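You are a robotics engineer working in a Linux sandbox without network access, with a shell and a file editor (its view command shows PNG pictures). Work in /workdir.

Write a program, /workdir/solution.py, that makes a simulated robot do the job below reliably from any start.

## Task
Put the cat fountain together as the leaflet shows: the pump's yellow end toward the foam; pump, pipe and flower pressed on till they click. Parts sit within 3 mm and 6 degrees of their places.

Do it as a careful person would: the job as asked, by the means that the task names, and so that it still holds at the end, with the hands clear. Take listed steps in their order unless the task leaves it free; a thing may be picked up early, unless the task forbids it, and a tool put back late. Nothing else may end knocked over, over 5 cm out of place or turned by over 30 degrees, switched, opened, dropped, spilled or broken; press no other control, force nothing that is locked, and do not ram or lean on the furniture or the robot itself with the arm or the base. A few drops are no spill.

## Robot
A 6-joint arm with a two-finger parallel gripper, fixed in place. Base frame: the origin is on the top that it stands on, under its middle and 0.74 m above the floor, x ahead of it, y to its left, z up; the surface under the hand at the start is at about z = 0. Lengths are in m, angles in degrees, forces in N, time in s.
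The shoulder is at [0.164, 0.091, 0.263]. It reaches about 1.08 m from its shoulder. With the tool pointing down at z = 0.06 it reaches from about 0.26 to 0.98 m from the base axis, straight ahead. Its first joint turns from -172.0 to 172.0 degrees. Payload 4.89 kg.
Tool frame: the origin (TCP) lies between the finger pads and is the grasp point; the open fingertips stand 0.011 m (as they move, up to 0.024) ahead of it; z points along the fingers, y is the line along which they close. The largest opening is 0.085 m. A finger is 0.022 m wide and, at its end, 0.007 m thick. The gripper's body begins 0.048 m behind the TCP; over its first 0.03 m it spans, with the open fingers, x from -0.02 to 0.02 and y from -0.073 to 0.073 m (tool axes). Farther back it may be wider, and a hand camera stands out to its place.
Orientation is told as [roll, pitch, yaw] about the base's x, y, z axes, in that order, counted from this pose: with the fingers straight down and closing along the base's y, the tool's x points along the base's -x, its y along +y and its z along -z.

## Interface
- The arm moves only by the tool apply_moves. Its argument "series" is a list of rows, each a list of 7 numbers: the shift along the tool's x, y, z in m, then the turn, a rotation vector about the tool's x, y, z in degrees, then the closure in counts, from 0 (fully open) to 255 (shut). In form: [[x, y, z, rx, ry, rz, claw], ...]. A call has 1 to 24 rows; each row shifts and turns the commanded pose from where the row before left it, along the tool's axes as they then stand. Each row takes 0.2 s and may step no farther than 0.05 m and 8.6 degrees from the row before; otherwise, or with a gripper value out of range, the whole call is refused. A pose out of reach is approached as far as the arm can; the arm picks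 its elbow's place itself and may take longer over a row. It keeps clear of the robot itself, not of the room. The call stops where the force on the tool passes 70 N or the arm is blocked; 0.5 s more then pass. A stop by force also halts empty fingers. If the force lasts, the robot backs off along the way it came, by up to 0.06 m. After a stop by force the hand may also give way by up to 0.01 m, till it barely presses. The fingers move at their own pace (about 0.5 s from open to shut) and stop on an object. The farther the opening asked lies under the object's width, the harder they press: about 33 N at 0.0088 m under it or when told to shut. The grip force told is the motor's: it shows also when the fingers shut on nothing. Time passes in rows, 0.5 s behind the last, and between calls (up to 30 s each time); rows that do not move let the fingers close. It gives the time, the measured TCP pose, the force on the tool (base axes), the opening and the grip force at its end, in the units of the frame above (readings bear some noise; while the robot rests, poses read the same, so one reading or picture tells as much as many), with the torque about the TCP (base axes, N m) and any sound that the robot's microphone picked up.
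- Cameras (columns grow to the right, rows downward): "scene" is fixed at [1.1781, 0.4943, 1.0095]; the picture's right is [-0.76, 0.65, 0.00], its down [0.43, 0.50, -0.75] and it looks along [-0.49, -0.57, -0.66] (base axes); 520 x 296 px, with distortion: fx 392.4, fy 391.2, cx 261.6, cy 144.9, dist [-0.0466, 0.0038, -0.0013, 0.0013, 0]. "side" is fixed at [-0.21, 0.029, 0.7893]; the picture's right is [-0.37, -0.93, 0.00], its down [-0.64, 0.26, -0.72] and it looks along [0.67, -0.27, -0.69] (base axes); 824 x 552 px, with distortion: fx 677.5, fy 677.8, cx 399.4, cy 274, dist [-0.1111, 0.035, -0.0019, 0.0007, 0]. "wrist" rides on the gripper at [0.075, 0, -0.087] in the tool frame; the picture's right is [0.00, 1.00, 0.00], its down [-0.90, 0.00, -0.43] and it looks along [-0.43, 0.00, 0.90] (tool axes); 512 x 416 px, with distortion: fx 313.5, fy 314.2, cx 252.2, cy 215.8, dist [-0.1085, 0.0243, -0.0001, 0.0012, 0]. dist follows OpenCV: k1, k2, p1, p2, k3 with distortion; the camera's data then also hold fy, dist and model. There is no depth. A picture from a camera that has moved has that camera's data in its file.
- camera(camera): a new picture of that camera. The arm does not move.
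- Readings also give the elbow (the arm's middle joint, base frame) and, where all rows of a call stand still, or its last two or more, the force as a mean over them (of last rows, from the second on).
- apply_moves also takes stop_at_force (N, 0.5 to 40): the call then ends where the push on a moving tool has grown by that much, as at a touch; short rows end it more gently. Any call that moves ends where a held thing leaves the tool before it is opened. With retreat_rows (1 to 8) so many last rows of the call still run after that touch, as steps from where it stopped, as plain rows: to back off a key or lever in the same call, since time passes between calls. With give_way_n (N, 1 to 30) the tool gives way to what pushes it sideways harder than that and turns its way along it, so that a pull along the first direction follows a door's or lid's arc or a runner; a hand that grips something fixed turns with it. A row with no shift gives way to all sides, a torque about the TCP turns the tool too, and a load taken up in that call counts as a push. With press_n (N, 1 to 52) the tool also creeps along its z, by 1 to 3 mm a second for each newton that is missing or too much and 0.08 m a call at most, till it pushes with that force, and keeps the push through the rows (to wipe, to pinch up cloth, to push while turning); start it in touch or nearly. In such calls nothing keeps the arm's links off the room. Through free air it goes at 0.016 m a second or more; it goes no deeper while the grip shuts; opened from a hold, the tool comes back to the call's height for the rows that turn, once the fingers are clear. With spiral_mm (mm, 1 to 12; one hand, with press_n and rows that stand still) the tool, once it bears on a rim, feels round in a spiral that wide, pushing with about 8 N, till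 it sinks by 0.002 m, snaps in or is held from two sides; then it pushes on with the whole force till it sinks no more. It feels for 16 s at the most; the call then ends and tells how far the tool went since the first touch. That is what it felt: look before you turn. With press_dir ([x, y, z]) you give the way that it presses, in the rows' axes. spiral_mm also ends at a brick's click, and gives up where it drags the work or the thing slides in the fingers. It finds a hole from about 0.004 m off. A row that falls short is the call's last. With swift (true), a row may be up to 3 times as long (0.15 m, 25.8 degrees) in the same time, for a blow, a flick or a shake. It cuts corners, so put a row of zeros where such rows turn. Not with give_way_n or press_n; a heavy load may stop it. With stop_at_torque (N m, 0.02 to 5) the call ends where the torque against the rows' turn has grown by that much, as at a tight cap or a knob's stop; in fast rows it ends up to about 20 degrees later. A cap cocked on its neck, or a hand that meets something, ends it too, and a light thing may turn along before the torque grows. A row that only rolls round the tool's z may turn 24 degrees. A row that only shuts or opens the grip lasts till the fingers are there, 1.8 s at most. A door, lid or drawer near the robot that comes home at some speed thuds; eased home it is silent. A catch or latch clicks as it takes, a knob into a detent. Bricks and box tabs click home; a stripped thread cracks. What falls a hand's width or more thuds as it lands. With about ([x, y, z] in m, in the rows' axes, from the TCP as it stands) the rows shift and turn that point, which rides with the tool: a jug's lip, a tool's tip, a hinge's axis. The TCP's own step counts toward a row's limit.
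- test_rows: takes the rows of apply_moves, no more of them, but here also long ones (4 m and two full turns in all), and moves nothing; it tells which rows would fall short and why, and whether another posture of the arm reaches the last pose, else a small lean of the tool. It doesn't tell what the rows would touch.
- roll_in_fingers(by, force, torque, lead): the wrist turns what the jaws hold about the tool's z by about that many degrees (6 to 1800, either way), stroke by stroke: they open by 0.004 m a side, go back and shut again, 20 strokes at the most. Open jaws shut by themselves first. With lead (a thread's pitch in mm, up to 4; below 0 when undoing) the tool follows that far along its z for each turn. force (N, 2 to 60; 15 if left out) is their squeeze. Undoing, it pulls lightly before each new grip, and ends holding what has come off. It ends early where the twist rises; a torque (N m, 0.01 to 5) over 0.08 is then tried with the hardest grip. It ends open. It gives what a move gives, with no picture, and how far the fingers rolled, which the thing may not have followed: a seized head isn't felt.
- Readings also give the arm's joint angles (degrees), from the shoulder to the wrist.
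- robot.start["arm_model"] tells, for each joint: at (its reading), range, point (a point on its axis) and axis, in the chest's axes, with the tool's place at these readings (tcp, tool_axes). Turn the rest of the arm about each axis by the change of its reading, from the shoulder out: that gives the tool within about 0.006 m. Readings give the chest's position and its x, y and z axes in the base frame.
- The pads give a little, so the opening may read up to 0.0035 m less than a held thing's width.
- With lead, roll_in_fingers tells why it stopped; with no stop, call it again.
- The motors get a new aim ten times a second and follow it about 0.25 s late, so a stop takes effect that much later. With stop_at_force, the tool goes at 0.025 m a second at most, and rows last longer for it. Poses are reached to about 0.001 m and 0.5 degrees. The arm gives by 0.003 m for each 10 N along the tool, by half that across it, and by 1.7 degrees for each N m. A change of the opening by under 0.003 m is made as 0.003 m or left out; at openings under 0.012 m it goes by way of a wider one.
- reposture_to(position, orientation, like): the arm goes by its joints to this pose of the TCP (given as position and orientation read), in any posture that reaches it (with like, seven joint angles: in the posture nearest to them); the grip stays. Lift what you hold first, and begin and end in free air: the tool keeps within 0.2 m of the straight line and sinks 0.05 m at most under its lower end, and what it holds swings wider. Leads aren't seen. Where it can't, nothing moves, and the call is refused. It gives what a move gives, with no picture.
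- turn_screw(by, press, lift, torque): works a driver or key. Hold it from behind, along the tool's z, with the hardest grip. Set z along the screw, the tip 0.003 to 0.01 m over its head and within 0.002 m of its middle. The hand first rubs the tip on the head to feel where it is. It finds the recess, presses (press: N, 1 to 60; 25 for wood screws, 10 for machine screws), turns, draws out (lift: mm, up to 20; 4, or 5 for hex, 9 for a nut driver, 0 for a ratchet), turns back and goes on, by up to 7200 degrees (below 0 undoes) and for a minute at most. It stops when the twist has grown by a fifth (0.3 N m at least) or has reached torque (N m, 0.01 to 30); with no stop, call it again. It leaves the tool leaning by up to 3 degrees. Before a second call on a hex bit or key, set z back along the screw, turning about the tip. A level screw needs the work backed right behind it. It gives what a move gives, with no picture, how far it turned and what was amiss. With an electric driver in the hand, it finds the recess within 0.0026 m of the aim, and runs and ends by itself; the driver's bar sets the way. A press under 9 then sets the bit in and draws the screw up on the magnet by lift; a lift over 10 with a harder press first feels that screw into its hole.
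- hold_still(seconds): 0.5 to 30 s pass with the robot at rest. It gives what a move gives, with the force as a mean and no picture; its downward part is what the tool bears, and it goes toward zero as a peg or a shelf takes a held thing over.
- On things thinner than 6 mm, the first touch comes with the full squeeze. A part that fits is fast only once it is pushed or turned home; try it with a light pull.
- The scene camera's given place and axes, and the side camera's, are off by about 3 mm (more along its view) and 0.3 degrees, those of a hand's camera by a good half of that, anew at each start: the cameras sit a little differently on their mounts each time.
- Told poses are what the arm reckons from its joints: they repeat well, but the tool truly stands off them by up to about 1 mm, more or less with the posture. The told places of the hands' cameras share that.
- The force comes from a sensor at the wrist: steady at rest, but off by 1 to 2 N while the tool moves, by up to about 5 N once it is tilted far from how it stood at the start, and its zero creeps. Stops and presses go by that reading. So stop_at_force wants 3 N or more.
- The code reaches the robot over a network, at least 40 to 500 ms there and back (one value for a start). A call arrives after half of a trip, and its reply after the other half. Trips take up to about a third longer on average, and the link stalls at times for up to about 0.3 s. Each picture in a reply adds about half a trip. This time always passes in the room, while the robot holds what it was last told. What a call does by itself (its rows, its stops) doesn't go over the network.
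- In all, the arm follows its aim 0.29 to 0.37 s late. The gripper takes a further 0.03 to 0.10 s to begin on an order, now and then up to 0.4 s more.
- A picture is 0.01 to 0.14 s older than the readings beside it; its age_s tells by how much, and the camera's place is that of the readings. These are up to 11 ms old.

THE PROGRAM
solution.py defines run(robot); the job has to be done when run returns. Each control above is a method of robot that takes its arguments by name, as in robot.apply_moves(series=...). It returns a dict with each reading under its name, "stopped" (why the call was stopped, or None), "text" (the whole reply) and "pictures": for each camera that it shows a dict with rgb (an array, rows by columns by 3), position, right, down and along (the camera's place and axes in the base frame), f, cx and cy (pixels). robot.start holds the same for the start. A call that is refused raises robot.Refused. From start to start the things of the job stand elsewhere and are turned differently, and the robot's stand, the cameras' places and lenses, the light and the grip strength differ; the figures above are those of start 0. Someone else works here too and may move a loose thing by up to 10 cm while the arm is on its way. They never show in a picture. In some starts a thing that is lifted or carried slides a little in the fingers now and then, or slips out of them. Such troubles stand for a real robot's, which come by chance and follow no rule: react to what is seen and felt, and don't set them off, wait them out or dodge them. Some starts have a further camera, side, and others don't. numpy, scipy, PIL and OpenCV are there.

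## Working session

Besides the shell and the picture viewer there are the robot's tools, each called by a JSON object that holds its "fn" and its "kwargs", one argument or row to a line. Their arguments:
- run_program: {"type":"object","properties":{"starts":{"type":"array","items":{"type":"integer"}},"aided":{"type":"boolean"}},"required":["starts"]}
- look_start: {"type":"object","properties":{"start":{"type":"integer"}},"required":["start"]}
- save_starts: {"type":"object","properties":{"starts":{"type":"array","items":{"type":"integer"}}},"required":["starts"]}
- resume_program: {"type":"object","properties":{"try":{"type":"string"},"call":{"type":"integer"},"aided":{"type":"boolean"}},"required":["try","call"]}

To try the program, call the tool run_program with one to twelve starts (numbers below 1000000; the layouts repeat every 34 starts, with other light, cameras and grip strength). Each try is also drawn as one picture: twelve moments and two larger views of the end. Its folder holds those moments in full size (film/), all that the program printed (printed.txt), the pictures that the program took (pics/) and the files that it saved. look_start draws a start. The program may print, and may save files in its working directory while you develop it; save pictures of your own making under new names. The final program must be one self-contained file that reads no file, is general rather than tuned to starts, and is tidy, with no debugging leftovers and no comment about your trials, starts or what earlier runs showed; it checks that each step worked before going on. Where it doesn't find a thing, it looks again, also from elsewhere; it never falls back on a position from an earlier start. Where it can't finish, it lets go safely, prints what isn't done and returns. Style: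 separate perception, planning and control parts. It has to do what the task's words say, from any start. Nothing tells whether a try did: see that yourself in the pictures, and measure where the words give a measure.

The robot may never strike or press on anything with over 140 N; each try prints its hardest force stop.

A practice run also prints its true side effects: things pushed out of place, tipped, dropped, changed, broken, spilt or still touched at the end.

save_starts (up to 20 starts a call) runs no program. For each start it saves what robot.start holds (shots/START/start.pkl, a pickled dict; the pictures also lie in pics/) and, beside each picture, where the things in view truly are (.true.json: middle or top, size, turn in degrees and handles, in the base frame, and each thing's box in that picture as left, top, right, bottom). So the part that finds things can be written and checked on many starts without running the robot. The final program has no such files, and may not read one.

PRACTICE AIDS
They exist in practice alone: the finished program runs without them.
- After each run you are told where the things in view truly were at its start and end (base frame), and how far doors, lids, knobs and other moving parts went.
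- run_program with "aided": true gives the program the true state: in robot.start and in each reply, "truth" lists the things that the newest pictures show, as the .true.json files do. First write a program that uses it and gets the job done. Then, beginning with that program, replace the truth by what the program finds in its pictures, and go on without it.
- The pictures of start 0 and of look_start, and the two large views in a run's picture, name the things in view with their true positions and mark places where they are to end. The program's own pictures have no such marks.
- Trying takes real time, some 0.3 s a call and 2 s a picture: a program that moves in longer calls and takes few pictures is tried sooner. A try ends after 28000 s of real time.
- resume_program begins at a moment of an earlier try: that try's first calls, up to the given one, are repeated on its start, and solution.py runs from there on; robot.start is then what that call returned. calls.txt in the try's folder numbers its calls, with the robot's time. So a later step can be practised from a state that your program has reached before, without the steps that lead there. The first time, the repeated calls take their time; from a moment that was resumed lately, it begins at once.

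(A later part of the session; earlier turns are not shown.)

```bash
cd /workdir/dev; cat src/a4b_eye.py src/a5_plan.py
```

```text
# ======================================================================================
# Perception: the record of the room
# ======================================================================================

class Room:
    """What is known of the things on the table, and of the one in the hand."""

    def __init__(self, bowl, leaflet):
        self.bowl, self.leaflet = bowl, leaflet
        self.loose, self.seated = [], {}
        self.held, self.hold = None, None
        self.fallen = set()
        self.berth = 0.012  # the extra distance that is kept from the leaflet

    def rests(self, kind):
        """The ways in which a kind may lie now."""
        return kind.rests + (kind.tumbles if kind in self.fallen else [])

    def fountain(self):
        return [self.bowl] + list(self.seated.values())

    def move_fountain(self, bowl_pose):
        before, self.bowl.pose = inverse(self.bowl.pose), levelled(bowl_pose)
        for thing in self.seated.values():
            thing.pose = self.bowl.pose @ before @ thing.pose

    def seat(self, step):
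        """Where a step's part belongs: square with the bowl, and centred by the part that takes it."""
        seat = self.bowl.pose @ step.seat
        for base in STEPS:
            if base.name == step.base:
                seat[:2, 3] = (self.seated[base.name].pose @ inverse(base.seat) @ step.seat)[:2, 3]
        return seat

    def is_seat(self, step, where):
        """Whether a step's part at this pose is in its place, or only lacks the press that makes it click."""
        error = inverse(nearest_variant(step.kind, self.bowl.pose @ step.seat, where)) @ where
        points = outline_points(step.kind)
        rise = (moved(error, points) - points)[:, 2].max()
        return (np.linalg.norm(error[:2, 3]) < 0.0028 and turn_between(error, np.eye(4)) < 5
                and rise < (0.0045 if step.kind.knob else 0.0035))

    def missing(self):
        """The kinds of the parts whose places are not known."""
        kinds = [step.kind for step in STEPS if step.name not in self.seated]
        for thing in self.loose + ([self.held] if self.held else []):
            kinds.remove(thing.kind)
        return kinds

    def fixtures(self):
        """The leaflet, the wall behind it and the wall of the corner to its left."""
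        walls = Solid.box((-3, 0.08, 0), (3, 1, 3)), Solid.box((-3, -3, 0), (-0.72, 1, 3))
        return ([solid.at(self.leaflet.pose, self.berth) for solid in LEAFLET.shape.solids]
                + [wall.at(self.leaflet.pose) for wall in walls])

    def obstacles(self, but=None):
        solids = self.fixtures() + [solid for thing in self.fountain() if thing is not but for solid in thing.solids()]
        return solids + [solid.at(thing.pose, 0.004) for thing in self.loose if thing is not but
                         for solid in thing.kind.shape.solids]

    def screens(self, but=None):
        """The solids that can hide something."""
        things = [self.leaflet] + self.fountain() + self.loose + ([self.held] if self.held else [])
        stand = [solid.at(np.eye(4), 0.005) for solid in STAND]
        return stand + [solid for thing in things if thing is not but for solid in thing.solids()]

    def cells(self, size):
        """Points of the table in front of the leaflet, as far as the arm reaches."""
        grid = np.array(list(itertools.product(np.arange(-0.56, 0.57, size), np.arange(-0.7, 0.01, size), [0.0])))
        grid = moved(self.leaflet.pose, grid)
        radius = np.linalg.norm(grid[:, :2] - SHOULDER[:2], axis=1)
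        return grid[(radius > 0.17) & (radius < 1.08)]

    def spots(self):
        """Places to put a part down: well inside the table."""
        cells = self.cells(0.05)
        x, y, _ = moved(inverse(self.leaflet.pose), cells).T
        return cells[(np.abs(x) < 0.34) & (y > -0.61) & (y < -0.15), :2]

    def has_space_for(self, thing, but=None):
        """Whether a thing could lie there: on the table, and not where another one is."""
        x, y = (inverse(self.leaflet.pose) @ thing.pose)[:2, 3]
        footprint = moved(thing.pose, outline_points(thing.kind))[:, :2]
        footprint += 0.003 * unit(thing.middle()[:2] - footprint)  # it may touch another
        points = np.array([(*point, z, 0.0) for point in footprint for z in (0.002, 0.006)])
        others = [solid for other in self.fountain() + self.loose if other is not but for solid in other.solids()]
        return abs(x) < 0.65 and -0.8 < y < 0.08 and Bodies(STAND + others).gap(points) > -0.0015

    def could_be_missing(self, sightings):
        """Those of some (score, thing) pairs that may show a missing part, the best first."""
        for score, thing in sorted(sightings, key=lambda sighting: -sighting[0]):
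            if score > 0.7 * thing.kind.plain and thing.kind in self.missing() and self.has_space_for(thing):
                yield score, thing

    def admit(self, sightings, margin):
        """Records the best sightings of the missing parts, as far as they are plain by this margin."""
        for score, thing in self.could_be_missing(sightings):
            if score > thing.kind.plain + margin:
                self.loose.append(thing)

    def hunches(self, sightings):
        """A few faint sightings that are worth a closer look."""
        things = []
        for _, thing in self.could_be_missing(sightings):
            if not any(map(thing.is_like, things)):
                things.append(thing)
        return things[:5]


def find_landmarks(views):
    """The bowl and the leaflet that stands behind it, as things; None if either does not show."""
    bowls = [found for view in views for found in Overhead(view, (0.3, 0.0), 1.0, 0.004, STAND).find(BOWL)]
    bowl = max(bowls, key=lambda found: found.score, default=Found(np.eye(4), 0.0))
    leaflet = Found(np.eye(4), 0.0)
    for view in views:
        for found in Overhead(view, bowl.pose[:2, 3], 0.9, 0.008).find(LEAFLET, 10):
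            x, y = (inverse(found.pose) @ bowl.pose)[:2, 3]
            if abs(x) < 0.5 and -0.7 < y < -0.12 and inverse(found.pose)[1, 3] < -0.25 and found.score > leaflet.score:
                leaflet = found
    log("landmarks", bowl.score, leaflet.score, off_truth(BOWL, bowl.pose))  #dev
    if bowl.score < 0.22 or leaflet.score < 0.3:
        return None
    return Thing(BOWL, levelled(bowl.pose)), Thing(LEAFLET, levelled(leaflet.pose))


def calibrate(views, thing, solids):
    """How the hand camera's place is to be corrected, and a thing's pose, from views all round the thing."""
    def sight(view):
        return Sight(view, thing.kind.shape,
                     lambda x: inverse(view.camera @ nudge(x[3:])) @ thing.pose @ flat_pose(*x[:3]),
                     view.blockers(solids))

    fit = fit_edges([sight(view) for view in views], (0.003, 0.003, 1.5, 0.002, 0.002, 0.003, 0.2, 0.2, 0.2), 12.0)
    return nudge(fit.x[3:]), Found(thing.pose @ flat_pose(*fit.x[:3]), fit.score)


def measure_leaflet(views, room):
    """The leaflet's pose from pictures that each show a piece of its outline."""
    def sight(view):
        return Sight(view, LEAFLET.shape, lambda x: inverse(view.camera) @ room.leaflet.pose @ flat_pose(*x),
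                     view.blockers(room.screens(room.leaflet)))

    fit = fit_edges([sight(view) for view in views], (0.01, 0.01, 1.0), 24.0, 1.5)
    log("leaflet", fit.x * (1e3, 1e3, 1), fit.score, fit.count)  #dev
    return room.leaflet.pose @ flat_pose(*fit.x) if fit.score > 0.6 and fit.count > 30 else room.leaflet.pose


def spot_parts(view, room, centre):
    """Sightings of the missing parts round a point, as (score, thing) pairs."""
    overhead = Overhead(view, centre, 0.45, 0.002, room.screens())
    sightings = [(found.score, Thing(kind, found.pose)) for kind in set(room.missing())
                 for found in overhead.find(kind, 4, room.rests(kind))]
    log("spot", [(t.kind.name, round(float(s), 2), off_truth(t.kind, t.pose)) for s, t in sightings if s > 0.75 * t.kind.plain])  #dev
    return sightings


def spot_perched(view, room, kind, perch):
    """Sightings of a fallen part on or against another thing, as (score, thing) pairs."""
    overhead = Overhead(view, perch.pose[:2, 3], perch.kind.radius + 0.07, 0.002, STAND)
    twins = [thing for thing in room.fountain() + room.loose if thing.kind is kind]
    sightings = []
    for rest, height in itertools.product(room.rests(kind), (0.006, 0.055, 0.07) if perch is room.bowl else [0.008]):
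        for guess in overhead.candidates(kind.anywhere, raised(rest, height), 2 + len(twins)):
            found = measure_perched(view, room, Thing(kind, guess), 0.016)
            if all(distance(found.pose, twin.pose) > 0.014 for twin in twins):
                sightings.append((found.score, Thing(kind, found.pose, perched=True)))
    log("perched", perch.kind.name, [(round(float(s), 2), off_truth(kind, t.pose), round(t.pose[2, 3] * 1e3), round(angle_between(t.pose[:3, 2], Z))) for s, t in sorted(sightings, key=lambda p: -p[0])[:4]])  #dev
    return sightings


def measure_perched(view, room, thing, doubt):
    """As measure_askew, but the score also counts the colours, and how much of the part shows."""
    screens = STAND + (room.bowl.solids() if thing.pose[2, 3] < 0.05 else [])
    where, score = measure_askew(view, thing, screens, doubt)
    return Found(where, score * plainness(view, thing.kind.anywhere.shape, where, screens))


def measure_lying(view, room, thing):
    """A loose part's pose from a close picture. Nearby fits compete, as it may have been nudged or turned."""
    if thing.perched:
        log("lying perched", measure_perched(view, room, thing, 0.006).score, off_truth(thing.kind, measure_perched(view, room, thing, 0.006).pose))  #dev
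        return measure_perched(view, room, thing, 0.006)
    kind, screens = thing.kind, room.screens(thing)
    best = recognise(view, kind.shape, thing.pose, LYING, screens)
    rests = room.rests(kind) if best.score < 0.5 or kind in room.fallen else [kind.rest_like(thing.pose)]
    for found in Overhead(view, thing.pose[:2, 3], 0.16, 0.0015, screens).find(kind, 3, rests):
        possible = distance(found.pose, thing.pose) < 0.13 and room.has_space_for(Thing(kind, found.pose), thing)
        if possible and found.score > best.score + 0.05:
            upright = abs(found.pose[2, 2]) > 0.99
            best = found._replace(pose=nearest_variant(kind, found.pose, thing.pose)) if upright else found
    log("lying", kind.name, best.score, off_truth(kind, best.pose), distance(best.pose, thing.pose) * 1e3)  #dev
    return best


def measure_held(view, room, expected):
    """The pose of the part in the fingers, and whether it has slid from where it is expected.

    Depth is hard to see, so each freer account has to earn its freedom by a better fit.
    """
    thing, closing = room.held, view.tool[:3, 1]
    shape = thing.kind.shape
    if thing.kind.soft:
        across = abs(closing @ expected[:3, 1]) > 0.7
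        shape = foam_shape(width=view.opening) if across else foam_shape(thickness=view.opening)
    level = unit(cross(closing, -Z))
    pads = moved(view.tool, (0.0, 0.0, tip_reach(room.hold.width) - PAD))
    pivot = pose(np.column_stack([level, closing, cross(level, closing)]), pads)
    swing = 0.03 if thing.kind.large else 0.08
    accounts = (((0.001, 0.0007, 0.0004, 0.3, 0.6, 0.6), 9.0, 0.0),      # held fast
                ((0.0007, 0.0007, 0.0004, 0.3, 4.0, 0.6), 24.0, swing),  # swung about the line of the jaws
                ((0.0007, 0.0007, 0.0004, 0.3, 0.6, 5.0), 20.0, 0.06),   # twisted about the vertical
                ((0.0007, 0.0007, 0.005, 0.4, 1.0, 4.0), 30.0, 0.07),    # sagged under its weight
                ((0.004, 0.001, 0.005, 1.5, 8.0, 4.0), 30.0, 0.15))      # pushed askew
    screens = room.screens(thing)
    fits = [refit(view, shape, expected, sigma, screens, pivot, reach, 1.6) for sigma, reach, _ in accounts]
    best = int(np.argmax([found.score - handicap for found, (*_, handicap) in zip(fits, accounts)]))
    if fits[best].score < 0.35:
        guesses = [pivot @ turn(Y, angle) @ inverse(pivot) @ expected for angle in range(-90, 91, 10)]
        sigma = (0.004, 0.0007, 0.004, 0.4, 4.0, 1.0)
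        swung = max((refit(view, shape, guess, sigma, screens, pivot, 30.0, 1.6) for guess in guesses),
                    key=lambda found: found.score * share_seen(view, shape, found.pose, screens))
        log("far swing", swung.score, fits[best].score, (inverse(pivot) @ swung.pose @ inverse(expected) @ pivot)[:3, 3] * 1e3, rotation_vector(inverse(pivot) @ swung.pose @ inverse(expected) @ pivot))  #dev
        if swung.score > max(0.35, fits[best].score + 0.15):
            return swung, True
    c = inverse(pivot) @ fits[best].pose @ inverse(expected) @ pivot  #dev
    log("held", thing.kind.name, ["fast", "slid-swung", "slid-twist", "slid-sag", "slid-free"][best], c[:3, 3] * 1e3, rotation_vector(c), np.array([f.score for f in fits]))  #dev
    return fits[best], best > 0


def measure_fountain(view, room, guess, rough=False):
    """The bowl's pose, judged by all that is in it too; None where too little of it shows.

    A mere strip of the rim tells little, so it only trims the guess, unless that is rough.
    """
    before = inverse(view.camera) @ guess
    change = guess @ inverse(room.bowl.pose)

    def sight(thing):
        after = inverse(room.bowl.pose) @ thing.pose
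        others = [solid.at(change) for other in room.fountain() if other is not thing for solid in other.solids()]
        others += room.held.solids() if room.held else []
        return Sight(view, thing.kind.shape, lambda x: before @ flat_pose(*x) @ after, view.blockers(others))

    sights = [sight(thing) for thing in room.fountain()]
    fit = fit_edges(sights, (0.0007, 0.0007, 0.3, 0.0003), 4.0)
    if rough or fit.count > 250:
        fit = fit_edges(sights, (0.003, 0.003, 1.5, 0.0003), 12.0)
    log("fountain", fit.x * [1e3, 1e3, 1, 1e3], fit.score, fit.count, off_truth(BOWL, guess @ flat_pose(*fit.x[:3])))  #dev
    return Found(guess @ flat_pose(*fit.x[:3]), fit.score) if fit.count >= 70 else None


def find_fountain(view, room):
    """The bowl's pose after it has been moved; None if it does not show."""
    cover = room.seated.get("dish", room.bowl)
    rest = shift(z=cover.pose[2, 3])
    overhead = Overhead(view, cover.pose[:2, 3], 0.25, 0.002, room.held.solids() if room.held else [])
    guesses = [levelled(guess) @ turn(Z, yaw) for guess in overhead.candidates(cover.kind, rest, 3) for yaw in (0, 180)]
    found = [measure_fountain(view, room, guess, True) for guess in guesses if turn_between(guess, room.bowl.pose) < 90]
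    return max(filter(None, found), default=None,
               key=lambda sighting: sighting.score + 0.15 * (distance(sighting.pose, room.bowl.pose) < 0.008))


def measure_flat(view, room, thing, seat):
    """The pose of a part that lies flat on its seat."""
    sigma = (0.0015, 0.0015, 0.0003, 0.1, 0.1, min(5.0, np.degrees(0.0025 / thing.kind.radius)))
    where, score = refit(view, thing.kind.shape, seat, sigma, room.screens(thing), reach=16.0, slack=1.3)
    return Found(raised(levelled(where), seat[2, 3]), score)


def measure_askew(view, thing, screens, doubt=0.006):
    """The pose of a part that may lean on something, with its edges up to about this far higher or lower."""
    middle = shift(*thing.kind.shape.samples[:, :3].mean(axis=0))
    lean = min(20.0, np.degrees(doubt / thing.kind.radius))
    level_axes = np.eye(3)[np.argsort(np.abs(thing.pose[2, :3]))[:2]]
    guesses = [thing.pose] + [thing.pose @ middle @ turn(axis, angle) @ inverse(middle)
                              for axis in level_axes for angle in (lean, -lean)]
    sigma = (0.003, 0.003, doubt / 3, lean / 3, lean / 3, 4.0)
    return max((refit(view, thing.kind.shape, guess, sigma, screens, pose(position=(guess @ middle)[:3, 3]), 16.0, 1.3)
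                for guess in guesses), key=lambda found: found.score)


# ======================================================================================
# Planning: the arm and the room
# ======================================================================================

SHOULDER = np.array([0.06, 0.0, 0.2631])
UPPER_ARM, FOREARM, SIDE_STEP, WRIST_LINK, HAND_LENGTH = 0.425, 0.392, 0.134, 0.1, 0.242
JOINTS_LOW = np.array([-168.0, -30.0, 10.0, -60.0, 20.0, -171.0])
JOINTS_HIGH = np.array([168.0, 108.0, 157.5, 268.0, 160.0, 171.0])
TABLE = Solid.box((-3, -3, -1), (3, 3, 0))
STAND = [Solid.box((-0.125, -0.22, 0.07), (0.148, 0.122, 0.1)), Solid.drum(0.12, 0.0, 0.07),
         Solid.drum(0.075, 0.1, 0.2).at(shift(0.06))]
POLE = Solid.drum(0.03, 0.1, 1.2).at(shift(-0.08, -0.168))
ROW_LENGTH, ROW_TURN = 0.04, 7.5


def cross(a, b):
    return np.array([a[1] * b[2] - a[2] * b[1], a[2] * b[0] - a[0] * b[2], a[0] * b[1] - a[1] * b[0]])


def joints_for(tool):
    """The elbow-up joint angles for a tool pose, or None."""
    ahead = tool[:3, 2]
    wrist = tool[:3, 3] - HAND_LENGTH * ahead - SHOULDER
    radius = np.hypot(wrist[0], wrist[1])
    if radius < SIDE_STEP + 0.01:
        return None
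    pan = np.arctan2(wrist[1], wrist[0]) - np.arcsin(SIDE_STEP / radius)
    out, side = np.array([np.cos(pan), np.sin(pan), 0.0]), np.array([-np.sin(pan), np.cos(pan), 0.0])
    link = unit(cross(ahead, side))
    far, high = (wrist - WRIST_LINK * link) @ out, wrist[2] - WRIST_LINK * link[2]
    cosine = (far ** 2 + high ** 2 - UPPER_ARM ** 2 - FOREARM ** 2) / (2 * UPPER_ARM * FOREARM)
    if abs(cosine) > 1:
        return None
    elbow = np.arccos(cosine)
    lift = np.arctan2(far, high) - np.arctan2(FOREARM * np.sin(elbow), UPPER_ARM + FOREARM * cosine)
    pitch = lift + elbow + np.pi / 2 - np.arctan2(link @ out, link[2])
    roll = np.arctan2(cross(tool[:3, 0], link) @ ahead, -link @ tool[:3, 0])
    return np.degrees([pan, lift, elbow, pitch, np.arccos(np.clip(ahead @ side, -1, 1)), roll])


def balls(start, end, radius, count):
    return np.c_[np.linspace(start, end, count), np.full(count, radius)]


def posture(joints):
    """The tool's pose, and the shoulder with the upper arm, the forearm and the wrist as balls."""
    pan, lift, elbow, pitch, swing, roll = np.radians(joints)
    out, side = np.array([np.cos(pan), np.sin(pan), 0.0]), np.array([-np.sin(pan), np.cos(pan), 0.0])
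    upper, lower, link = (out * np.sin(angle) + Z * np.cos(angle)
                          for angle in (lift, lift + elbow, lift + elbow + np.pi / 2 - pitch))
    bend = SHOULDER + UPPER_ARM * upper
    end = bend + FOREARM * lower
    wrist = end + SIDE_STEP * side + WRIST_LINK * link
    ahead = side * np.cos(swing) + cross(side, link) * np.sin(swing)
    x = -link * np.cos(roll) - cross(ahead, link) * np.sin(roll)
    tool = pose(np.column_stack([x, cross(ahead, x), ahead]), wrist + HAND_LENGTH * ahead)
    near = np.vstack([balls(SHOULDER, SHOULDER + 0.16 * side, 0.06, 4), balls(SHOULDER - 0.1 * Z, SHOULDER, 0.06, 3),
                      balls(SHOULDER + 0.138 * side, bend + 0.138 * side, 0.052, 9)])
    middle = np.vstack([balls(bend, bend + 0.138 * side, 0.06, 4),
                        balls(bend + 0.015 * side, end + 0.015 * side, 0.076, 9)])
    far = np.vstack([balls(end - 0.013 * side, end + 0.127 * side, 0.042, 4),
                     balls(wrist - 0.11 * link, wrist + 0.01 * link, 0.042, 4),
                     balls(wrist - 0.02 * ahead, wrist + 0.07 * ahead, 0.042, 3)])
    return tool, near, middle, far


class Bodies:
    """Many solids, to be measured against many balls at once."""

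    def __init__(self, solids):
        self.normals = np.vstack([solid.normals for solid in solids])
        self.offsets = np.concatenate([solid.offsets for solid in solids])
        self.firsts = np.cumsum([0] + [len(solid.offsets) for solid in solids[:-1]])

    def gap(self, rows):
        gaps = np.maximum.reduceat(self.normals @ rows[:, :3].T - self.offsets[:, None], self.firsts)
        return float((gaps.min(axis=0) - rows[:, 3]).min())


def rows_between(start, goal, length=ROW_LENGTH):
    return max(distance(start, goal) / length, turn_between(start, goal) / ROW_TURN)


def straight(start, goal, length=ROW_LENGTH):
    """Poses along the straight line to the goal, one for each row."""
    count = max(1, int(np.ceil(rows_between(start, goal, length))))
    return [between(start, goal, (index + 1) / count) for index in range(count)]


class Space:
    """Where the hand can be among some solids, at one opening and with what it holds."""

    STAND, POLE = Bodies(STAND), Bodies([POLE])

    def __init__(self, solids, opening, load=np.zeros((0, 3))):
        self.room = Bodies([TABLE] + solids)
        self.hand = np.vstack([hand_balls(opening), np.c_[load, np.zeros(len(load))]])

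    def clearance(self, tool):
        """The gap to the room; below zero also where the arm cannot take this pose."""
        joints = joints_for(tool)
        if joints is None:
            return -1.0
        slack = 0.02 * min((joints - JOINTS_LOW).min(), (JOINTS_HIGH - joints).min())
        _, near, middle, far = posture(joints)
        hand = np.c_[moved(tool, self.hand[:, :3]), self.hand[:, 3]]
        outer = np.vstack([hand, far])
        own = min((spatial.distance.cdist(outer[:, :3], near[:, :3]) - outer[:, 3:] - near[:, 3]).min(),
                  self.STAND.gap(np.vstack([outer, middle])), self.POLE.gap(np.vstack([outer, middle, near])))
        thick = hand[:, 3] > 0
        return min(slack, 5 * (own - 0.014), self.room.gap(hand[~thick]),
                   self.room.gap(np.vstack([hand[thick], far, middle])) - 0.008)

    def least_clearance(self, start, goal):
        least = self.clearance(start)
        for tool in straight(start, goal, 0.012):
            if least < 0:
                break
            least = min(least, self.clearance(tool))
        return least

    def _sweep(self, first, last, needed):
        """The poses of a move by the joints, one for each row, or None if it comes too close."""
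        rough = [posture(joints)[0] for joints in np.linspace(first, last, 9)]
        rows = 8 * max(rows_between(a, b) for a, b in zip(rough, rough[1:]))
        tools = [posture(joints)[0] for joints in np.linspace(first, last, 2 * int(rows + 1) + 1)[1:]]
        if all(self.clearance(tool) >= needed(tool) for tool in tools[3::4] + tools):
            return tools[1::2]
        return None

    def route(self, start, goal):
        """A clear way to the goal, as direct as may be, or None."""
        return self._route(start, goal, 0.025) or self._route(start, goal, 0.008)

    def _route(self, start, goal, margin):
        ends = [(end, self.clearance(end) - 0.002) for end in (start, goal)]
        if ends[0][1] < -0.9 or ends[1][1] < -0.002:
            return None

        def needed(tool):
            return min([margin] + [gap + 0.15 * distance(tool, end) for end, gap in ends])

        stops = [start, goal] + [via for via in detours(start) + detours(goal) if self.clearance(via) >= needed(via)]
        joints = [joints_for(stop) for stop in stops]
        lengths = np.array([[0.02 + distance(a, b) + turn_between(a, b) / 900 for a in stops] for b in stops])
        sweeps = {}
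        while True:
            before = csgraph.dijkstra(lengths, indices=0, return_predecessors=True)[1]
            if before[1] < 0:
                return None
            legs = [(before[1], 1)]
            while legs[0][0] != 0:
                legs.insert(0, (before[legs[0][0]], legs[0][0]))
            for a, b in legs:
                sweeps[a, b] = sweeps.get((a, b)) or self._sweep(joints[a], joints[b], needed)
                if not sweeps[a, b]:
                    lengths[a, b] = 0
                    break
            else:
                return [tool for leg in legs for tool in sweeps[leg]]


def detours(tool):
    """Poses by which to leave or reach a tight one: higher up, farther back, aside, or upright at an easy radius."""
    vias = [raised(tool, height) for height in (0.04, 0.09, 0.15)] + [tool @ shift(z=-back) for back in (0.05, 0.12)]
    vias += [shift(x, y, z) @ tool for x, y in circle(0.07, 6) for z in (0.01, 0.05)]
    joints = joints_for(tool)
    for lift, elbow in ((10.0, 122.0), (0.0, 112.0), (25.0, 85.0)):
        vias.append(posture([np.clip(joints[0], -90, 90), lift, elbow, lift + elbow, 90.0, joints[5]])[0])
    return vias
```

```bash
cd /workdir/dev; cat src/a6_tasks.py src/a7_arm.py
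```

```text
# ======================================================================================
# Planning: holds, stopovers and viewpoints
# ======================================================================================

BACK_OFF, STEEPEST = 0.04, 66.0
Grip = namedtuple("Grip", "cost opening")
Transfer = namedtuple("Transfer", "cost hold target opening")


def tilt(tool):
    return angle_between(tool[:3, 2], -Z)


def lifted(tool):
    """Just clear of the table, and back the way that the hand came."""
    return raised(tool, 0.012) @ shift(z=-0.02)


def hover_height(kind, seat):
    """How far over its seat a part is measured before it goes in."""
    return max(kind.entry + 0.025, 0.095 - seat[2, 3])


def rise_from(room, thing):
    """How far a part has to go straight up to be out of the bowl; None for one on the table."""
    inside = (np.abs((inverse(room.bowl.pose) @ thing.pose)[:2, 3]) < (0.1, 0.075)).all()
    return hover_height(thing.kind, thing.pose) if inside else None


class Site:
    """A part at one pose among other solids: how the hand can take it there, or leave it."""

    def __init__(self, kind, where, solids, rise=None, spares=(0.018, 0.012, 0.007), open_side=np.zeros(3)):
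        self.where, self.rise, self.spares, self.open_side = where, rise, spares, open_side
        self.solids, self.own = solids, Thing(kind, where).solids()
        self.spaces, self.grips = {}, {}
        self.banned = []  # tool poses that have failed

    def _fits(self, hold, opening):
        tool = self.where @ hold.tool
        if any(turn_between(tool, other) < 12 and distance(tool, other) < 0.011 for other in self.banned):
            return False
        if opening not in self.spaces:
            self.spaces[opening] = Space(self.solids + self.own, opening), Space(self.solids, opening)
        beside, holding = self.spaces[opening]
        shut = tool @ shift(z=tip_reach(hold.width) - tip_reach(opening))
        return (beside.least_clearance(shut, tool @ shift(z=-BACK_OFF)) > 0.001
                and holding.least_clearance(tool, raised(tool, self.rise) if self.rise else lifted(tool)) > 0.001)

    def grip(self, hold):
        """The widest opening that fits for this hold and what it costs, or None."""
        if id(hold) not in self.grips:
            tool, grip = self.where @ hold.tool, None
            if tilt(tool) < STEEPEST and self._fits(hold, hold.width + self.spares[-1]):
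                spare = next(spare for spare in self.spares if self._fits(hold, hold.width + spare))
                _, _, elbow, _, _, roll = joints_for(tool)
                strain = max(0.0, 1 - elbow / 20) + 0.2 * (roll / 170) ** 4
                cost = (tilt(tool) / 45) ** 2 + 40 * (self.spares[0] - spare) + strain
                grip = Grip(cost + 0.3 * max(0.0, -tool[:3, 0] @ self.open_side), hold.width + spare)
            self.grips[id(hold)] = grip
        return self.grips[id(hold)]


def from_above(holds, poses):
    """The holds in which the hand comes from above on a part in one of these poses."""
    return [hold for hold in holds if any(tilt(where @ hold.tool) < STEEPEST for where in poses)]


def best_transfer(holds, source, targets, limit=np.inf):
    """The cheapest way to take a part from one site to one of some others, or None."""
    def least_cost(hold, site):
        return hold.cost + (tilt(source.where @ hold.tool) / 45) ** 2 + 1.5 * (tilt(site.where @ hold.tool) / 45) ** 2

    best = None
    for least, hold, site in sorted(((least_cost(hold, site), hold, site) for hold in holds for site in targets),
                                    key=lambda option: option[0]):
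        if least >= (best.cost if best else limit):
            break
        take = source.grip(hold)
        leave = take and site.grip(hold)
        if leave:
            swing = abs(joints_for(source.where @ hold.tool)[5] - joints_for(site.where @ hold.tool)[5])
            cost = hold.cost + take.cost + 1.5 * leave.cost + swing / 900
            if cost < (best.cost if best else limit):
                best = Transfer(cost, hold, site.where, take.opening)
    return best


def stopovers(kind, rest, source, solids, spots):
    """Sites on the bare table where a part can be put down in this rest pose, the handiest first."""
    room = Bodies(solids + STAND)
    points = outline_points(kind)
    places = []
    for spot, yaw in itertools.product(spots, range(0, 360, 30)):
        where = flat_pose(*spot, yaw) @ rest
        gap = room.gap(np.c_[moved(where, points), np.zeros(len(points))])
        if gap > 0.02:
            awkward = abs(np.linalg.norm(spot - SHOULDER[:2]) - 0.55)
            places.append((distance(source, where) + 2 * awkward - 3 * min(gap, 0.08), len(places), where))
    return [Site(kind, where, solids, spares=(0.012, 0.007)) for *_, where in sorted(places)]


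def resting_sites(room, kind, place):
    """Sites to put a part down: this place if it is a free one on the table, then others near it, then any rest."""
    rest, solids = kind.rest_like(place), room.obstacles()
    if abs(place[2, 3] - rest[2, 3]) < 0.0025 and room.has_space_for(Thing(kind, place)):
        yield Site(kind, place, solids, spares=(0.012, 0.007))
    for rest in [rest] + kind.rests + kind.tumbles:
        yield from stopovers(kind, rest, place, solids, room.spots())


def seat_site(room, step, where, solids):
    """A seat as a site. The camera sees it best from the side away from the bowl's middle."""
    outward = unit(room.bowl.pose[:3, :2] @ step.seat[:2, 3])
    return Site(step.kind, where, solids, hover_height(step.kind, where), (0.01, 0.006), outward)


def plan_transfer(room, thing, step, banned):
    """How to bring a part to its seat, and True; where no one hold does it well, to a stopover, and False."""
    kind, solids = thing.kind, room.obstacles(thing)
    source = Site(kind, thing.pose, solids, rise_from(room, thing))
    seats = [seat_site(room, step, where, solids) for where in variants(kind, room.seat(step))]
    for site in [source] + seats:
        site.banned = banned
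    direct = best_transfer(kind.holds, source, seats)
    if direct and direct.cost < kind.fair_cost:
        return direct, True
    takers = [hold for hold in kind.holds if source.grip(hold)]
    givers = [hold for hold in kind.holds if any(site.grip(hold) for site in seats)]
    sites = stopovers(kind, kind.rests[0], thing.pose, solids, room.spots())[:150] if takers and givers else []
    for site in sites:
        site.banned = banned
    setters = from_above(takers, kind.rests[:1])
    for limit, site in itertools.product((kind.fair_cost, direct.cost - 0.5 if direct else np.inf), sites):
        first = best_transfer(setters, source, [site])
        if first and best_transfer(givers, site, seats, limit):
            return first, False
    if sites and not direct:
        return plan_righting(kind, takers, source, seats + sites[:24], solids, room.spots()), False
    return direct, True


def plan_righting(kind, takers, source, goals, solids, spots):
    """A first move for a tumbled part: to more room, or half way over, so that the next one can set it upright."""
    for rest in [kind.rest_like(source.where)] + kind.tumbles:
        setters = from_above(takers, variants(kind, rest))
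        righters = from_above(from_above(kind.holds, [rest]), kind.rests)
        for site in stopovers(kind, rest, source.where, solids, spots)[:60] if setters and righters else []:
            twins = [Site(kind, where, solids, spares=site.spares) for where in variants(kind, site.where)]
            first = best_transfer(setters, source, twins)
            if first and best_transfer(righters, site, goals):
                return first
    return None


def plan_clearing(room, thing):
    """A loose part that crowds this one, and how to move it aside; None and None if there is none to move."""
    points = moved(thing.pose, outline_points(thing.kind))
    gaps = {other: min(solid.gaps(points).min() for solid in other.solids())
            for other in room.loose if other is not thing}
    for other in sorted((other for other in gaps if gaps[other] < 0.035), key=gaps.get):
        kind, solids = other.kind, room.obstacles(other)
        spots = room.spots()
        spots = spots[np.linalg.norm(spots - thing.middle()[:2], axis=1) > thing.kind.radius + kind.radius + 0.06]
        sites = stopovers(kind, kind.rest_like(other.pose), other.pose, solids, spots)[:24]
        transfer = best_transfer(kind.holds, Site(kind, other.pose, solids), sites)
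        if transfer:
            return other, transfer
    return None, None


def plan_lift(space, tool, rise):
    """The way up from a pick: out of the bowl, or, where there is room, above all that lies about."""
    if rise:
        return straight(tool, raised(tool, rise), 0.006)
    tops = [raised(lifted(tool), height) for height in (0.045, 0.025)]
    top = next((top for top in tops if space.least_clearance(lifted(tool), top) > 0.004), None)
    way = straight(tool, raised(tool, 0.012), 0.006) + [lifted(tool)]
    return way if top is None else way + straight(lifted(tool), top, 0.025)


def plan_retreat(space, tool):
    """The way out of close quarters: back along the fingers, or upward where that is barred."""
    goals = [tool @ shift(z=-BACK_OFF), raised(tool, BACK_OFF), tool]
    return max(goals, key=lambda goal: min(space.clearance(goal), 0.002))


def plan_peek(space, kind, where, hold):
    """The tool's pose over the bowl. A part as wide as the bowl is held aside, so that the bowl still shows."""
    tool = where @ hold.tool
    camera = (hold.tool @ CAMERA_MOUNT)[:3, 3] * (1, 1, 0)
    overhang = (outline_points(kind) @ unit(camera)).max() - np.linalg.norm(camera)
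    asides = [where @ shift(*(-unit(camera) * (gap + 0.8 * max(0.0, overhang)))) @ hold.tool
              for gap in (0.035, 0.016) if kind.radius > 0.09]
    return next((aside for aside in asides if space.least_clearance(aside, tool) > 0.003), tool)


def plan_release(hold, sites):
    """The first of these sites at which a part held this way can be let go, and the opening for it."""
    for site in sites:
        grip = site.grip(hold)
        if grip:
            return site.where, grip.opening
    return None, None


def plan_press(room, thing):
    """The most upright pose in which the shut fingertips rest on a part's top, or None."""
    space = Space(room.obstacles(thing), 0.0)
    top = moved(thing.pose, (0.0, 0.0, thing.kind.knob))
    for lean in (0, 8, -8, 16, -16, 25, -25):
        tools = [flat_pose(*top[:2], yaw, top[2]) @ turn(Y, lean) @ POINTING_DOWN @ shift(z=-tip_reach(0.0))
                 for yaw in range(0, 360, 30)]
        tools = [tool for tool in tools if space.least_clearance(tool, raised(tool, 0.03)) > 0.003]
        if tools:
            return min(tools, key=lambda tool: abs(joints_for(tool)[5]))
    return None


def free_space(room, opening):
    """Where the hand can go, with what it holds."""
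    if not room.held:
        return Space(room.obstacles(), opening)
    return Space(room.obstacles(), room.hold.width, moved(inverse(room.hold.tool), outline_points(room.held.kind)))


def viewpoints(room, space, tool, point, span, subject=None, unlike=()):
    """Tool poses whose camera sees a point from this far, the best first: near the tool, and unlike some others."""
    joints, screens, options = joints_for(tool), room.screens(subject), []
    patch = point + np.vstack([np.zeros(3), 0.035 * X, -0.035 * X, 0.035 * Y, -0.035 * Y])
    for yaw, lean in itertools.product(range(0, 360, 30), (0, 25, -20, 45)):
        gaze = flat_pose(*point[:2], yaw, point[2]) @ turn(Y, lean) @ POINTING_DOWN
        option = gaze @ inverse(CAMERA_MOUNT @ shift(z=span))
        if space.clearance(option) > 0.03:
            to_camera = inverse(option @ CAMERA_MOUNT)
            hidden = np.any([solid.at(to_camera).hides(moved(to_camera, patch)) for solid in screens], axis=0).mean()
            alike = sum(max(0.0, 100 - turn_between(option, other)) / 30 for other in unlike)
            cost = abs(lean - 10) / 60 + 5 * hidden + alike + np.abs(joints_for(option) - joints).max() / 200
            options.append((cost, len(options), option))
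    return [option for *_, option in sorted(options)]


class Coverage:
    """Which parts of the table are still to be looked at, those near a point first."""

    def __init__(self, room, near, spread):
        self.room, self.cells = room, room.cells(0.04)
        self.wanted = np.exp(-np.linalg.norm(self.cells[:, :2] - near[:2], axis=1) / spread)
        self.apart = spatial.distance.cdist(self.cells, self.cells)

    def next_point(self, span):
        """Where to look from this far, or None when all has been seen."""
        if (self.wanted > 0).mean() < 0.03:
            return None
        index = np.argmax(np.exp(-(2 * self.apart / span) ** 2) @ self.wanted * (0.3 + (self.wanted > 0)))
        self.wanted[self.apart[index] < 0.2 * span] = 0
        return self.cells[index] + 0.03 * Z

    def cover(self, view, span):
        seen = moved(inverse(view.camera), self.cells)
        screens = STAND + self.room.leaflet.solids()
        hidden = np.any([solid.hides(seen) for solid in view.blockers(screens)], axis=0)
        self.wanted[view.contains(view.pixels(seen), 35) & (seen[:, 2] < 1.45 * span) & ~hidden] = 0


# ======================================================================================
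# Control: the arm
# ======================================================================================

class Setback(Exception):
    """Something went wrong in a way that looking again may mend."""


class Blocked(Setback):
    """The hand does not get where it should, so it had better come another way."""


class Arm:
    """Moves the hand. Rows build on the commanded pose, so that is tracked here as the aim."""

    def __init__(self, robot):
        self.robot, self.claw = robot, 0
        self.clicks = self.pops = 0
        self._read(robot.start)
        self.aim = self.tool

    def _read(self, reply):
        rotation = Rotation.from_euler("xyz", reply["orientation"], degrees=True).as_matrix()
        self.tool = pose(rotation, reply["position"]) @ POINTING_DOWN
        self.opening, self.force = reply["grip_width"], np.array(reply["contact_force"])
        self.grip_force = reply["finger_force"]  #dev
        self.stopped = reply.get("stopped")
        self.clicks += bool(re.search("heard:.*(snap|click)", reply.get("text", "")))
        self.pops += bool(re.search("heard:.*pop", reply.get("text", "")))
        log_reply(self, reply)  #dev

    def _send(self, tools, **options):
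        steps = [inverse(a) @ b for a, b in zip([self.aim] + tools, tools)]
        rows = [[*map(float, step[:3, 3]), *map(float, rotation_vector(step)), self.claw] for step in steps]
        self._read(self.robot.apply_moves(series=rows, **options))
        self.aim = self.tool if self.stopped else tools[-1]

    def follow(self, tools):
        """Goes through free air, a row for each pose, and comes to rest."""
        tools = tools + tools[-1:]
        for first in range(0, len(tools), 24):
            self._send(tools[first:first + 24])
            if self.stopped or distance(self.aim, self.tool) > 0.008:
                self.aim = self.tool
                if "left the tool" in (self.stopped or ""):
                    raise Setback("the part has slipped on the way")
                raise Blocked(f"the arm stopped on its way ({self.stopped or 'it falls short'})")
        astray = distance(self.aim, self.tool) > 0.002 or turn_between(self.aim, self.tool) > 1
        self.aim = between(self.aim, self.tool, 1.0 if astray else 0.3)

    def move(self, goal, length=0.02):
        self.follow(straight(self.aim, goal, length))

    def feel(self, goal, force=4.0, length=0.003):
        """Goes straight toward the goal until it touches something; tells whether it did."""
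        start = self.aim
        way = goal[:3, 3] - start[:3, 3]
        self._send(straight(start, goal, max(length, np.linalg.norm(way) / 23)), stop_at_force=force)
        if self.stopped and "row's line" in self.stopped:
            self.aim = between(start, goal, (self.tool[:3, 3] - start[:3, 3]) @ way / (way @ way))
        if not self.stopped and distance(self.aim, self.tool) > 0.005:
            self.aim = self.tool
        return bool(self.stopped)

    def press_till_click(self, force, depth):
        """Pushes down step by step, up to this force and depth, and eases off.

        It ends at the first click, unless a joint has popped open that may need a click of its own.
        """
        start, clicks, top, rest = self.aim, self.clicks, self.tool[2, 3], self.force[2]
        for _ in range(12):
            self._send([raised(self.aim, -0.001), raised(self.aim, -0.002)])
            log("push", self.force, (top - self.tool[2, 3]) * 1e3)  #dev
            done = self.clicks > clicks and not self.pops
            sunk = top - self.tool[2, 3] > depth + 0.002 * self.pops
            if done or sunk or self.stopped or self.force[2] - rest > force:
                break
        self._send(straight(self.aim, self.tool if self.stopped else raised(start, self.tool[2, 3] - top), 0.004))

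    def set_opening(self, opening, wait=True):
        self.claw = int(np.clip(round(255 * (1 - opening / WIDEST)), 0, 255))
        if wait:
            self.wait()

    def wait(self):
        self._send([self.aim])

    def asked_opening(self):
        return WIDEST * (1 - self.claw / 255)
```

```bash
cd /workdir/dev; cat src/a8_scout.py; cat devhooks.py; cat show.sh brief.sh
```

```text
# ======================================================================================
# Control: looking
# ======================================================================================

CLEAR = 0.13  # the margin by which a sighting's score leaves no doubt


class Scout:
    """Carries the hand camera about, and keeps the record of the room up to date."""

    def __init__(self, robot, arm):
        self.robot, self.arm = robot, arm
        self.mount = inverse(arm.tool) @ told_camera(robot.start["pictures"]["wrist"])
        self.room = None
        self.phantoms = []
        self.leaflet_views = []

    def shoot(self):
        picture = self.robot.camera(camera="wrist")["pictures"]["wrist"]
        view = View(picture, self.arm.tool @ self.mount, self.arm.tool, self.arm.opening)
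        if self.room and self.room.held:
            self.room.held.pose = self.arm.tool @ inverse(self.room.hold.tool)
        log_view(self, picture, view)  #dev
        return view

    def space(self):
        return free_space(self.room, self.arm.asked_opening())

    def travel(self, goal):
        route = self.space().route(self.arm.aim, goal)
        if route is None:
            raise Blocked("there is no clear way")
        self.arm.follow(route)

    def look_at(self, point, span, subject=None, unlike=()):
        """A picture of a point from about this far, or None if the camera cannot get there."""
        space = self.space()
        for scale in (1.0, 0.8, 1.25):
            for tool in viewpoints(self.room, space, self.arm.aim, point, scale * span, subject, unlike)[:3]:
                route = space.route(self.arm.aim, tool)
                if route:
                    self.arm.follow(route)
                    return self.shoot()
        return None

    def find_room(self):
        """Finds the bowl and the leaflet by the fixed cameras, else by turning the hand where it is."""
        pictures = self.robot.start["pictures"]
        views = [View(picture, told_camera(picture)) for name, picture in pictures.items() if name != "wrist"]
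        home = self.arm.aim
        for yaw in (0, 70, 140, -70, -140, None):
            landmarks = find_landmarks(views)
            if landmarks:
                self.room = Room(*landmarks)
                return
            if yaw is not None and Space([], WIDEST).least_clearance(home, home @ turn(Z, yaw)) > 0:
                self.arm.move(home @ turn(Z, yaw))
                views.append(self.shoot())
                self.arm.move(home)
        raise Setback("the bowl and the leaflet were not found")

    def measure_bowl(self):
        """Looks at the empty bowl from several sides, which also tells how the camera sits on the hand."""
        room, views = self.room, []
        for span in (0.27, 0.22, 0.36, 0.19):
            centre = moved(room.bowl.pose, (0, 0, 0.04))
            view = self.look_at(centre, span, room.bowl, [view.tool for view in views])
            if view is None:
                raise Setback("the bowl cannot be looked at")
            found = Overhead(view, centre, 0.25, 0.002, room.screens(room.bowl)).find(BOWL)
            log("bowl", [round(float(f.score), 2) for f in found], found and off_truth(BOWL, found[0].pose))  #dev
            if found and found[0].score > 0.3:
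                views = [other for other in views if distance(found[0].pose, room.bowl.pose) < 0.012] + [view]
                room.bowl.pose = levelled(found[0].pose)
        if len(views) < 2:
            raise Setback("the bowl is not where it seemed to be")
        screens = room.screens(room.bowl)
        fits = [calibrate(views, Thing(BOWL, room.bowl.pose @ turn(Z, yaw)), screens) for yaw in (0, 180)]
        correction, found = max(fits, key=lambda fit: fit[1].score)
        log("mount", correction[:3, 3] * 1e3, rotation_vector(correction), [f[1].score for f in fits], off_truth(BOWL, found.pose))  #dev
        self.mount, room.bowl.pose = self.mount @ correction, found.pose

    def search(self, near, spread, lost=None):
        """Looks over the table, from a point outward, until a lost kind, or else all that is missing, is found."""
        room, known, sightings = self.room, list(self.room.loose), []

        def is_over(margin):
            room.loose = list(known)
            room.admit(sightings, margin)
            log("missing", [k.name for k in room.missing()], margin)  #dev
            return lost not in room.missing() if lost else not room.missing()

        def settles(view, point):
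            room.loose = list(known)
            self.track_loose(view)
            sightings.extend(self.weighed(spot_parts(view, room, point)))
            return is_over(CLEAR)

        for span in (0.28,) if lost else (0.42, 0.28):
            coverage = Coverage(room, near, spread)
            while (point := coverage.next_point(span)) is not None:
                if view := self.look_at(point, span):
                    self.track_leaflet(view)
                    coverage.cover(view, span)
                    if settles(view, point):
                        return
            for hunch in room.hunches(sightings):
                if view := self.look_at(hunch.middle(), 0.2):
                    sightings[:] = [(score, thing) for score, thing in sightings if not thing.is_like(hunch)]
                    if settles(view, hunch.middle()):
                        return
            if is_over(0.0):
                return

    def search_perches(self, kind, near):
        """Looks for a fallen part in the bowl, and on and against the other parts."""
        room, best = self.room, (0.0, None)
        for perch in sorted([room.bowl] + room.loose, key=lambda thing: distance(thing.pose, near)):
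            view = self.look_at(moved(perch.pose, (0, 0, 0.03)), 0.28, perch)
            if view:
                best = max([best] + self.weighed(spot_perched(view, room, kind, perch)), key=lambda pair: pair[0])
            if best[0] > 0.6:
                break
        if best[0] > 0.35:
            room.loose.append(best[1])

    def weighed(self, sightings):
        """A sighting counts for less where an earlier one has come to nothing."""
        return [(score * 0.7 ** sum(map(thing.is_like, self.phantoms)), thing) for score, thing in sightings]

    def confirm(self, thing):
        """Measures a loose part from where the hand is, and tells whether it lies just as it did before."""
        before, found = thing.pose, measure_lying(self.shoot(), self.room, thing)
        if found.score < 0.85 * thing.kind.plain:
            self.room.loose.remove(thing)
            self.phantoms.append(thing)
            raise Setback("the part is not where it was seen")
        thing.pose = found.pose
        if distance(before, thing.pose) > 0.012 or turn_between(before, thing.pose) > 12:
            raise Setback("the part has been moved")
        return distance(before, thing.pose) < 0.0025 and turn_between(before, thing.pose) < 3

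    def track_loose(self, view):
        """Follows the known parts that show in a picture, as a falling one may have pushed them."""
        for thing in self.room.loose:
            if share_seen(view, thing.kind.shape, thing.pose, self.room.screens(thing)) > 0.5:
                found = measure_lying(view, self.room, thing)
                if found.score > thing.kind.plain + CLEAR:
                    thing.pose = found.pose

    def track_leaflet(self, view):
        """Makes the leaflet's pose more exact with the first few pictures that show it."""
        if len(self.leaflet_views) < 5 and share_seen(view, LEAFLET.shape, self.room.leaflet.pose) > 0.1:
            self.leaflet_views.append(view)
            self.room.leaflet.pose = measure_leaflet(self.leaflet_views, self.room)

    def track_fountain(self, view, rough=False):
        """Follows the bowl in a picture, if it shows there; tells whether it stands where it stood."""
        before, found = self.room.bowl.pose, measure_fountain(view, self.room, self.room.bowl.pose, rough)
        if found and found.score < 0.3:
            found = max(found, find_fountain(view, self.room) or found, key=lambda sighting: sighting.score)
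            if found.score < 0.3:
                return False
        if found:
            self.room.move_fountain(found.pose)
        return distance(before, self.room.bowl.pose) < 0.008

    def review_fountain(self):
        """Looks at the bowl from farther off, and from other sides if need be."""
        room, tools = self.room, []
        for span in (0.26, 0.34, 0.42):
            view = self.look_at(moved(room.bowl.pose, (0, 0, 0.07)), span, room.bowl, tools)
            if view and (self.track_fountain(view) or self.track_fountain(view)):
                return view
            tools.append(self.arm.aim)
        raise Setback("the bowl was not found again")




# ---- dev hooks
import pickle, time
np.set_printoptions(suppress=True, precision=2, linewidth=200)
NAMES={'fountain bowl':'bowl','fountain pump':'pump','foam strainer':'foam','riser pipe':'pipe','filter holder':'holder','carbon filter':'filter','drinking dish':'dish','flower spout':'flower'}
DEV = dict(truth={}, n=0, t=0.0)
def log(*a):
    _print(f"[{DEV['t']:.0f}]", *[round(float(x), 2) if isinstance(x, (float, np.floating)) else x for x in a], flush=True, file=DEV.get('file'))
import builtins; _print = builtins.print
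def note_truth(reply):
    T = reply.get('truth') or []
    T = T.get('things', []) if isinstance(T, dict) else T
    for t in T:
        if t.get('name') in NAMES:
            L = DEV['truth'].setdefault(NAMES[t['name']], [])
            L.insert(0, t); del L[(6 if t['name'] == 'carbon filter' else 1):]
def log_reply(arm, reply):
    DEV['t'] = reply.get('time_s', 0.0); note_truth(reply)
    known = ('time_s', 'position', 'orientation', 'contact_force', 'ft_torque', 'grip_width', 'finger_force', 'joint', 'elbow', 'chest', 'mean force', 'truth')
    extra = [l for l in reply.get('text', '').split('\n') if l.strip() and not l.startswith(known)]
    if extra and DEV['t']: log('   >', ' / '.join(extra)[:420].replace("the commanded pose now lies on the row's line, as far along as the tool got", ''))
def off_truth(kind, where):
    L = DEV['truth'].get(kind.name)
    if not L: return None
    c = moved(where, (0, 0, {'pipe': .0375}.get(kind.name, 0.0)))
    t = min(L, key=lambda t: np.linalg.norm(c[:2] - t['centre'][:2]))
    yaw = heading(where[:2, 2] if abs(where[2, 2]) < .5 else where[:2, 0])
    return '%.1f,%.1f,%.0f' % (*((c[:2] - t['centre'][:2]) * 1e3), wrap(yaw - t['yaw'], 360 if abs(where[2, 2]) < .5 else kind.period))
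def log_view(job, picture, view):
    import sys; label = sys._getframe(2).f_code.co_name + "<" + sys._getframe(3).f_code.co_name
    DEV['n'] += 1; r = job.room or Room(Thing(BOWL, shift(9)), Thing(LEAFLET, shift(9)))
    pickle.dump(dict(picture={k: v for k, v in picture.items() if k != 'rgb'}, png=cv2.imencode('.png', picture['rgb'])[1], tool=view.tool, opening=view.opening, camera=view.camera, label=label,
        bowl=r.bowl.pose, leaflet=r.leaflet.pose, loose=[(t.kind.name, t.pose) for t in r.loose], seated=[(n, t.kind.name, t.pose) for n, t in r.seated.items()],
        held=r.held and (r.held.kind.name, r.held.pose), hold=r.hold and tuple(r.hold), truth={k: list(v) for k, v in DEV['truth'].items()}), open('v%03d.pkl' % DEV['n'], 'wb'))
    log('view', DEV['n'], label)
class Spy:
    def __init__(s, robot): s.r = robot
    def __getattr__(s, name): return getattr(s.r, name)
    def camera(s, **k):
        d = s.r.camera(**k); note_truth(d); return d
_run = run
def run(robot):
    global print
    DEV['file'] = open('log.txt', 'w')
    def print(*a): _print(*a); _print(*a, file=DEV['file'], flush=True)
    _run(Spy(robot))
#!/bin/bash
# show.sh 009_37
sed -e "/> hardest press[^/]*\/ stops so far: [0-9]*$/d" -e "s/np.float64//g" -e "s/stopped in row [0-9]*: the force on the tool changed by as much as was asked;.*/TOUCH/" /workdir/runs/${1/_/_start}/log.txt | awk '/\] view /{v=$3; next} {if(v){printf "v%s ",v; v=""} print}'
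#!/bin/bash
for d in /workdir/runs/$1*; do echo "== $(basename $d)"; sed -e 's/np.float64//g' $d/log.txt | grep -E "${2:-^[^[]|CHECK|slid|snap|mount|landmarks|left the tool|thud|top }" | cut -c1-170; done
```

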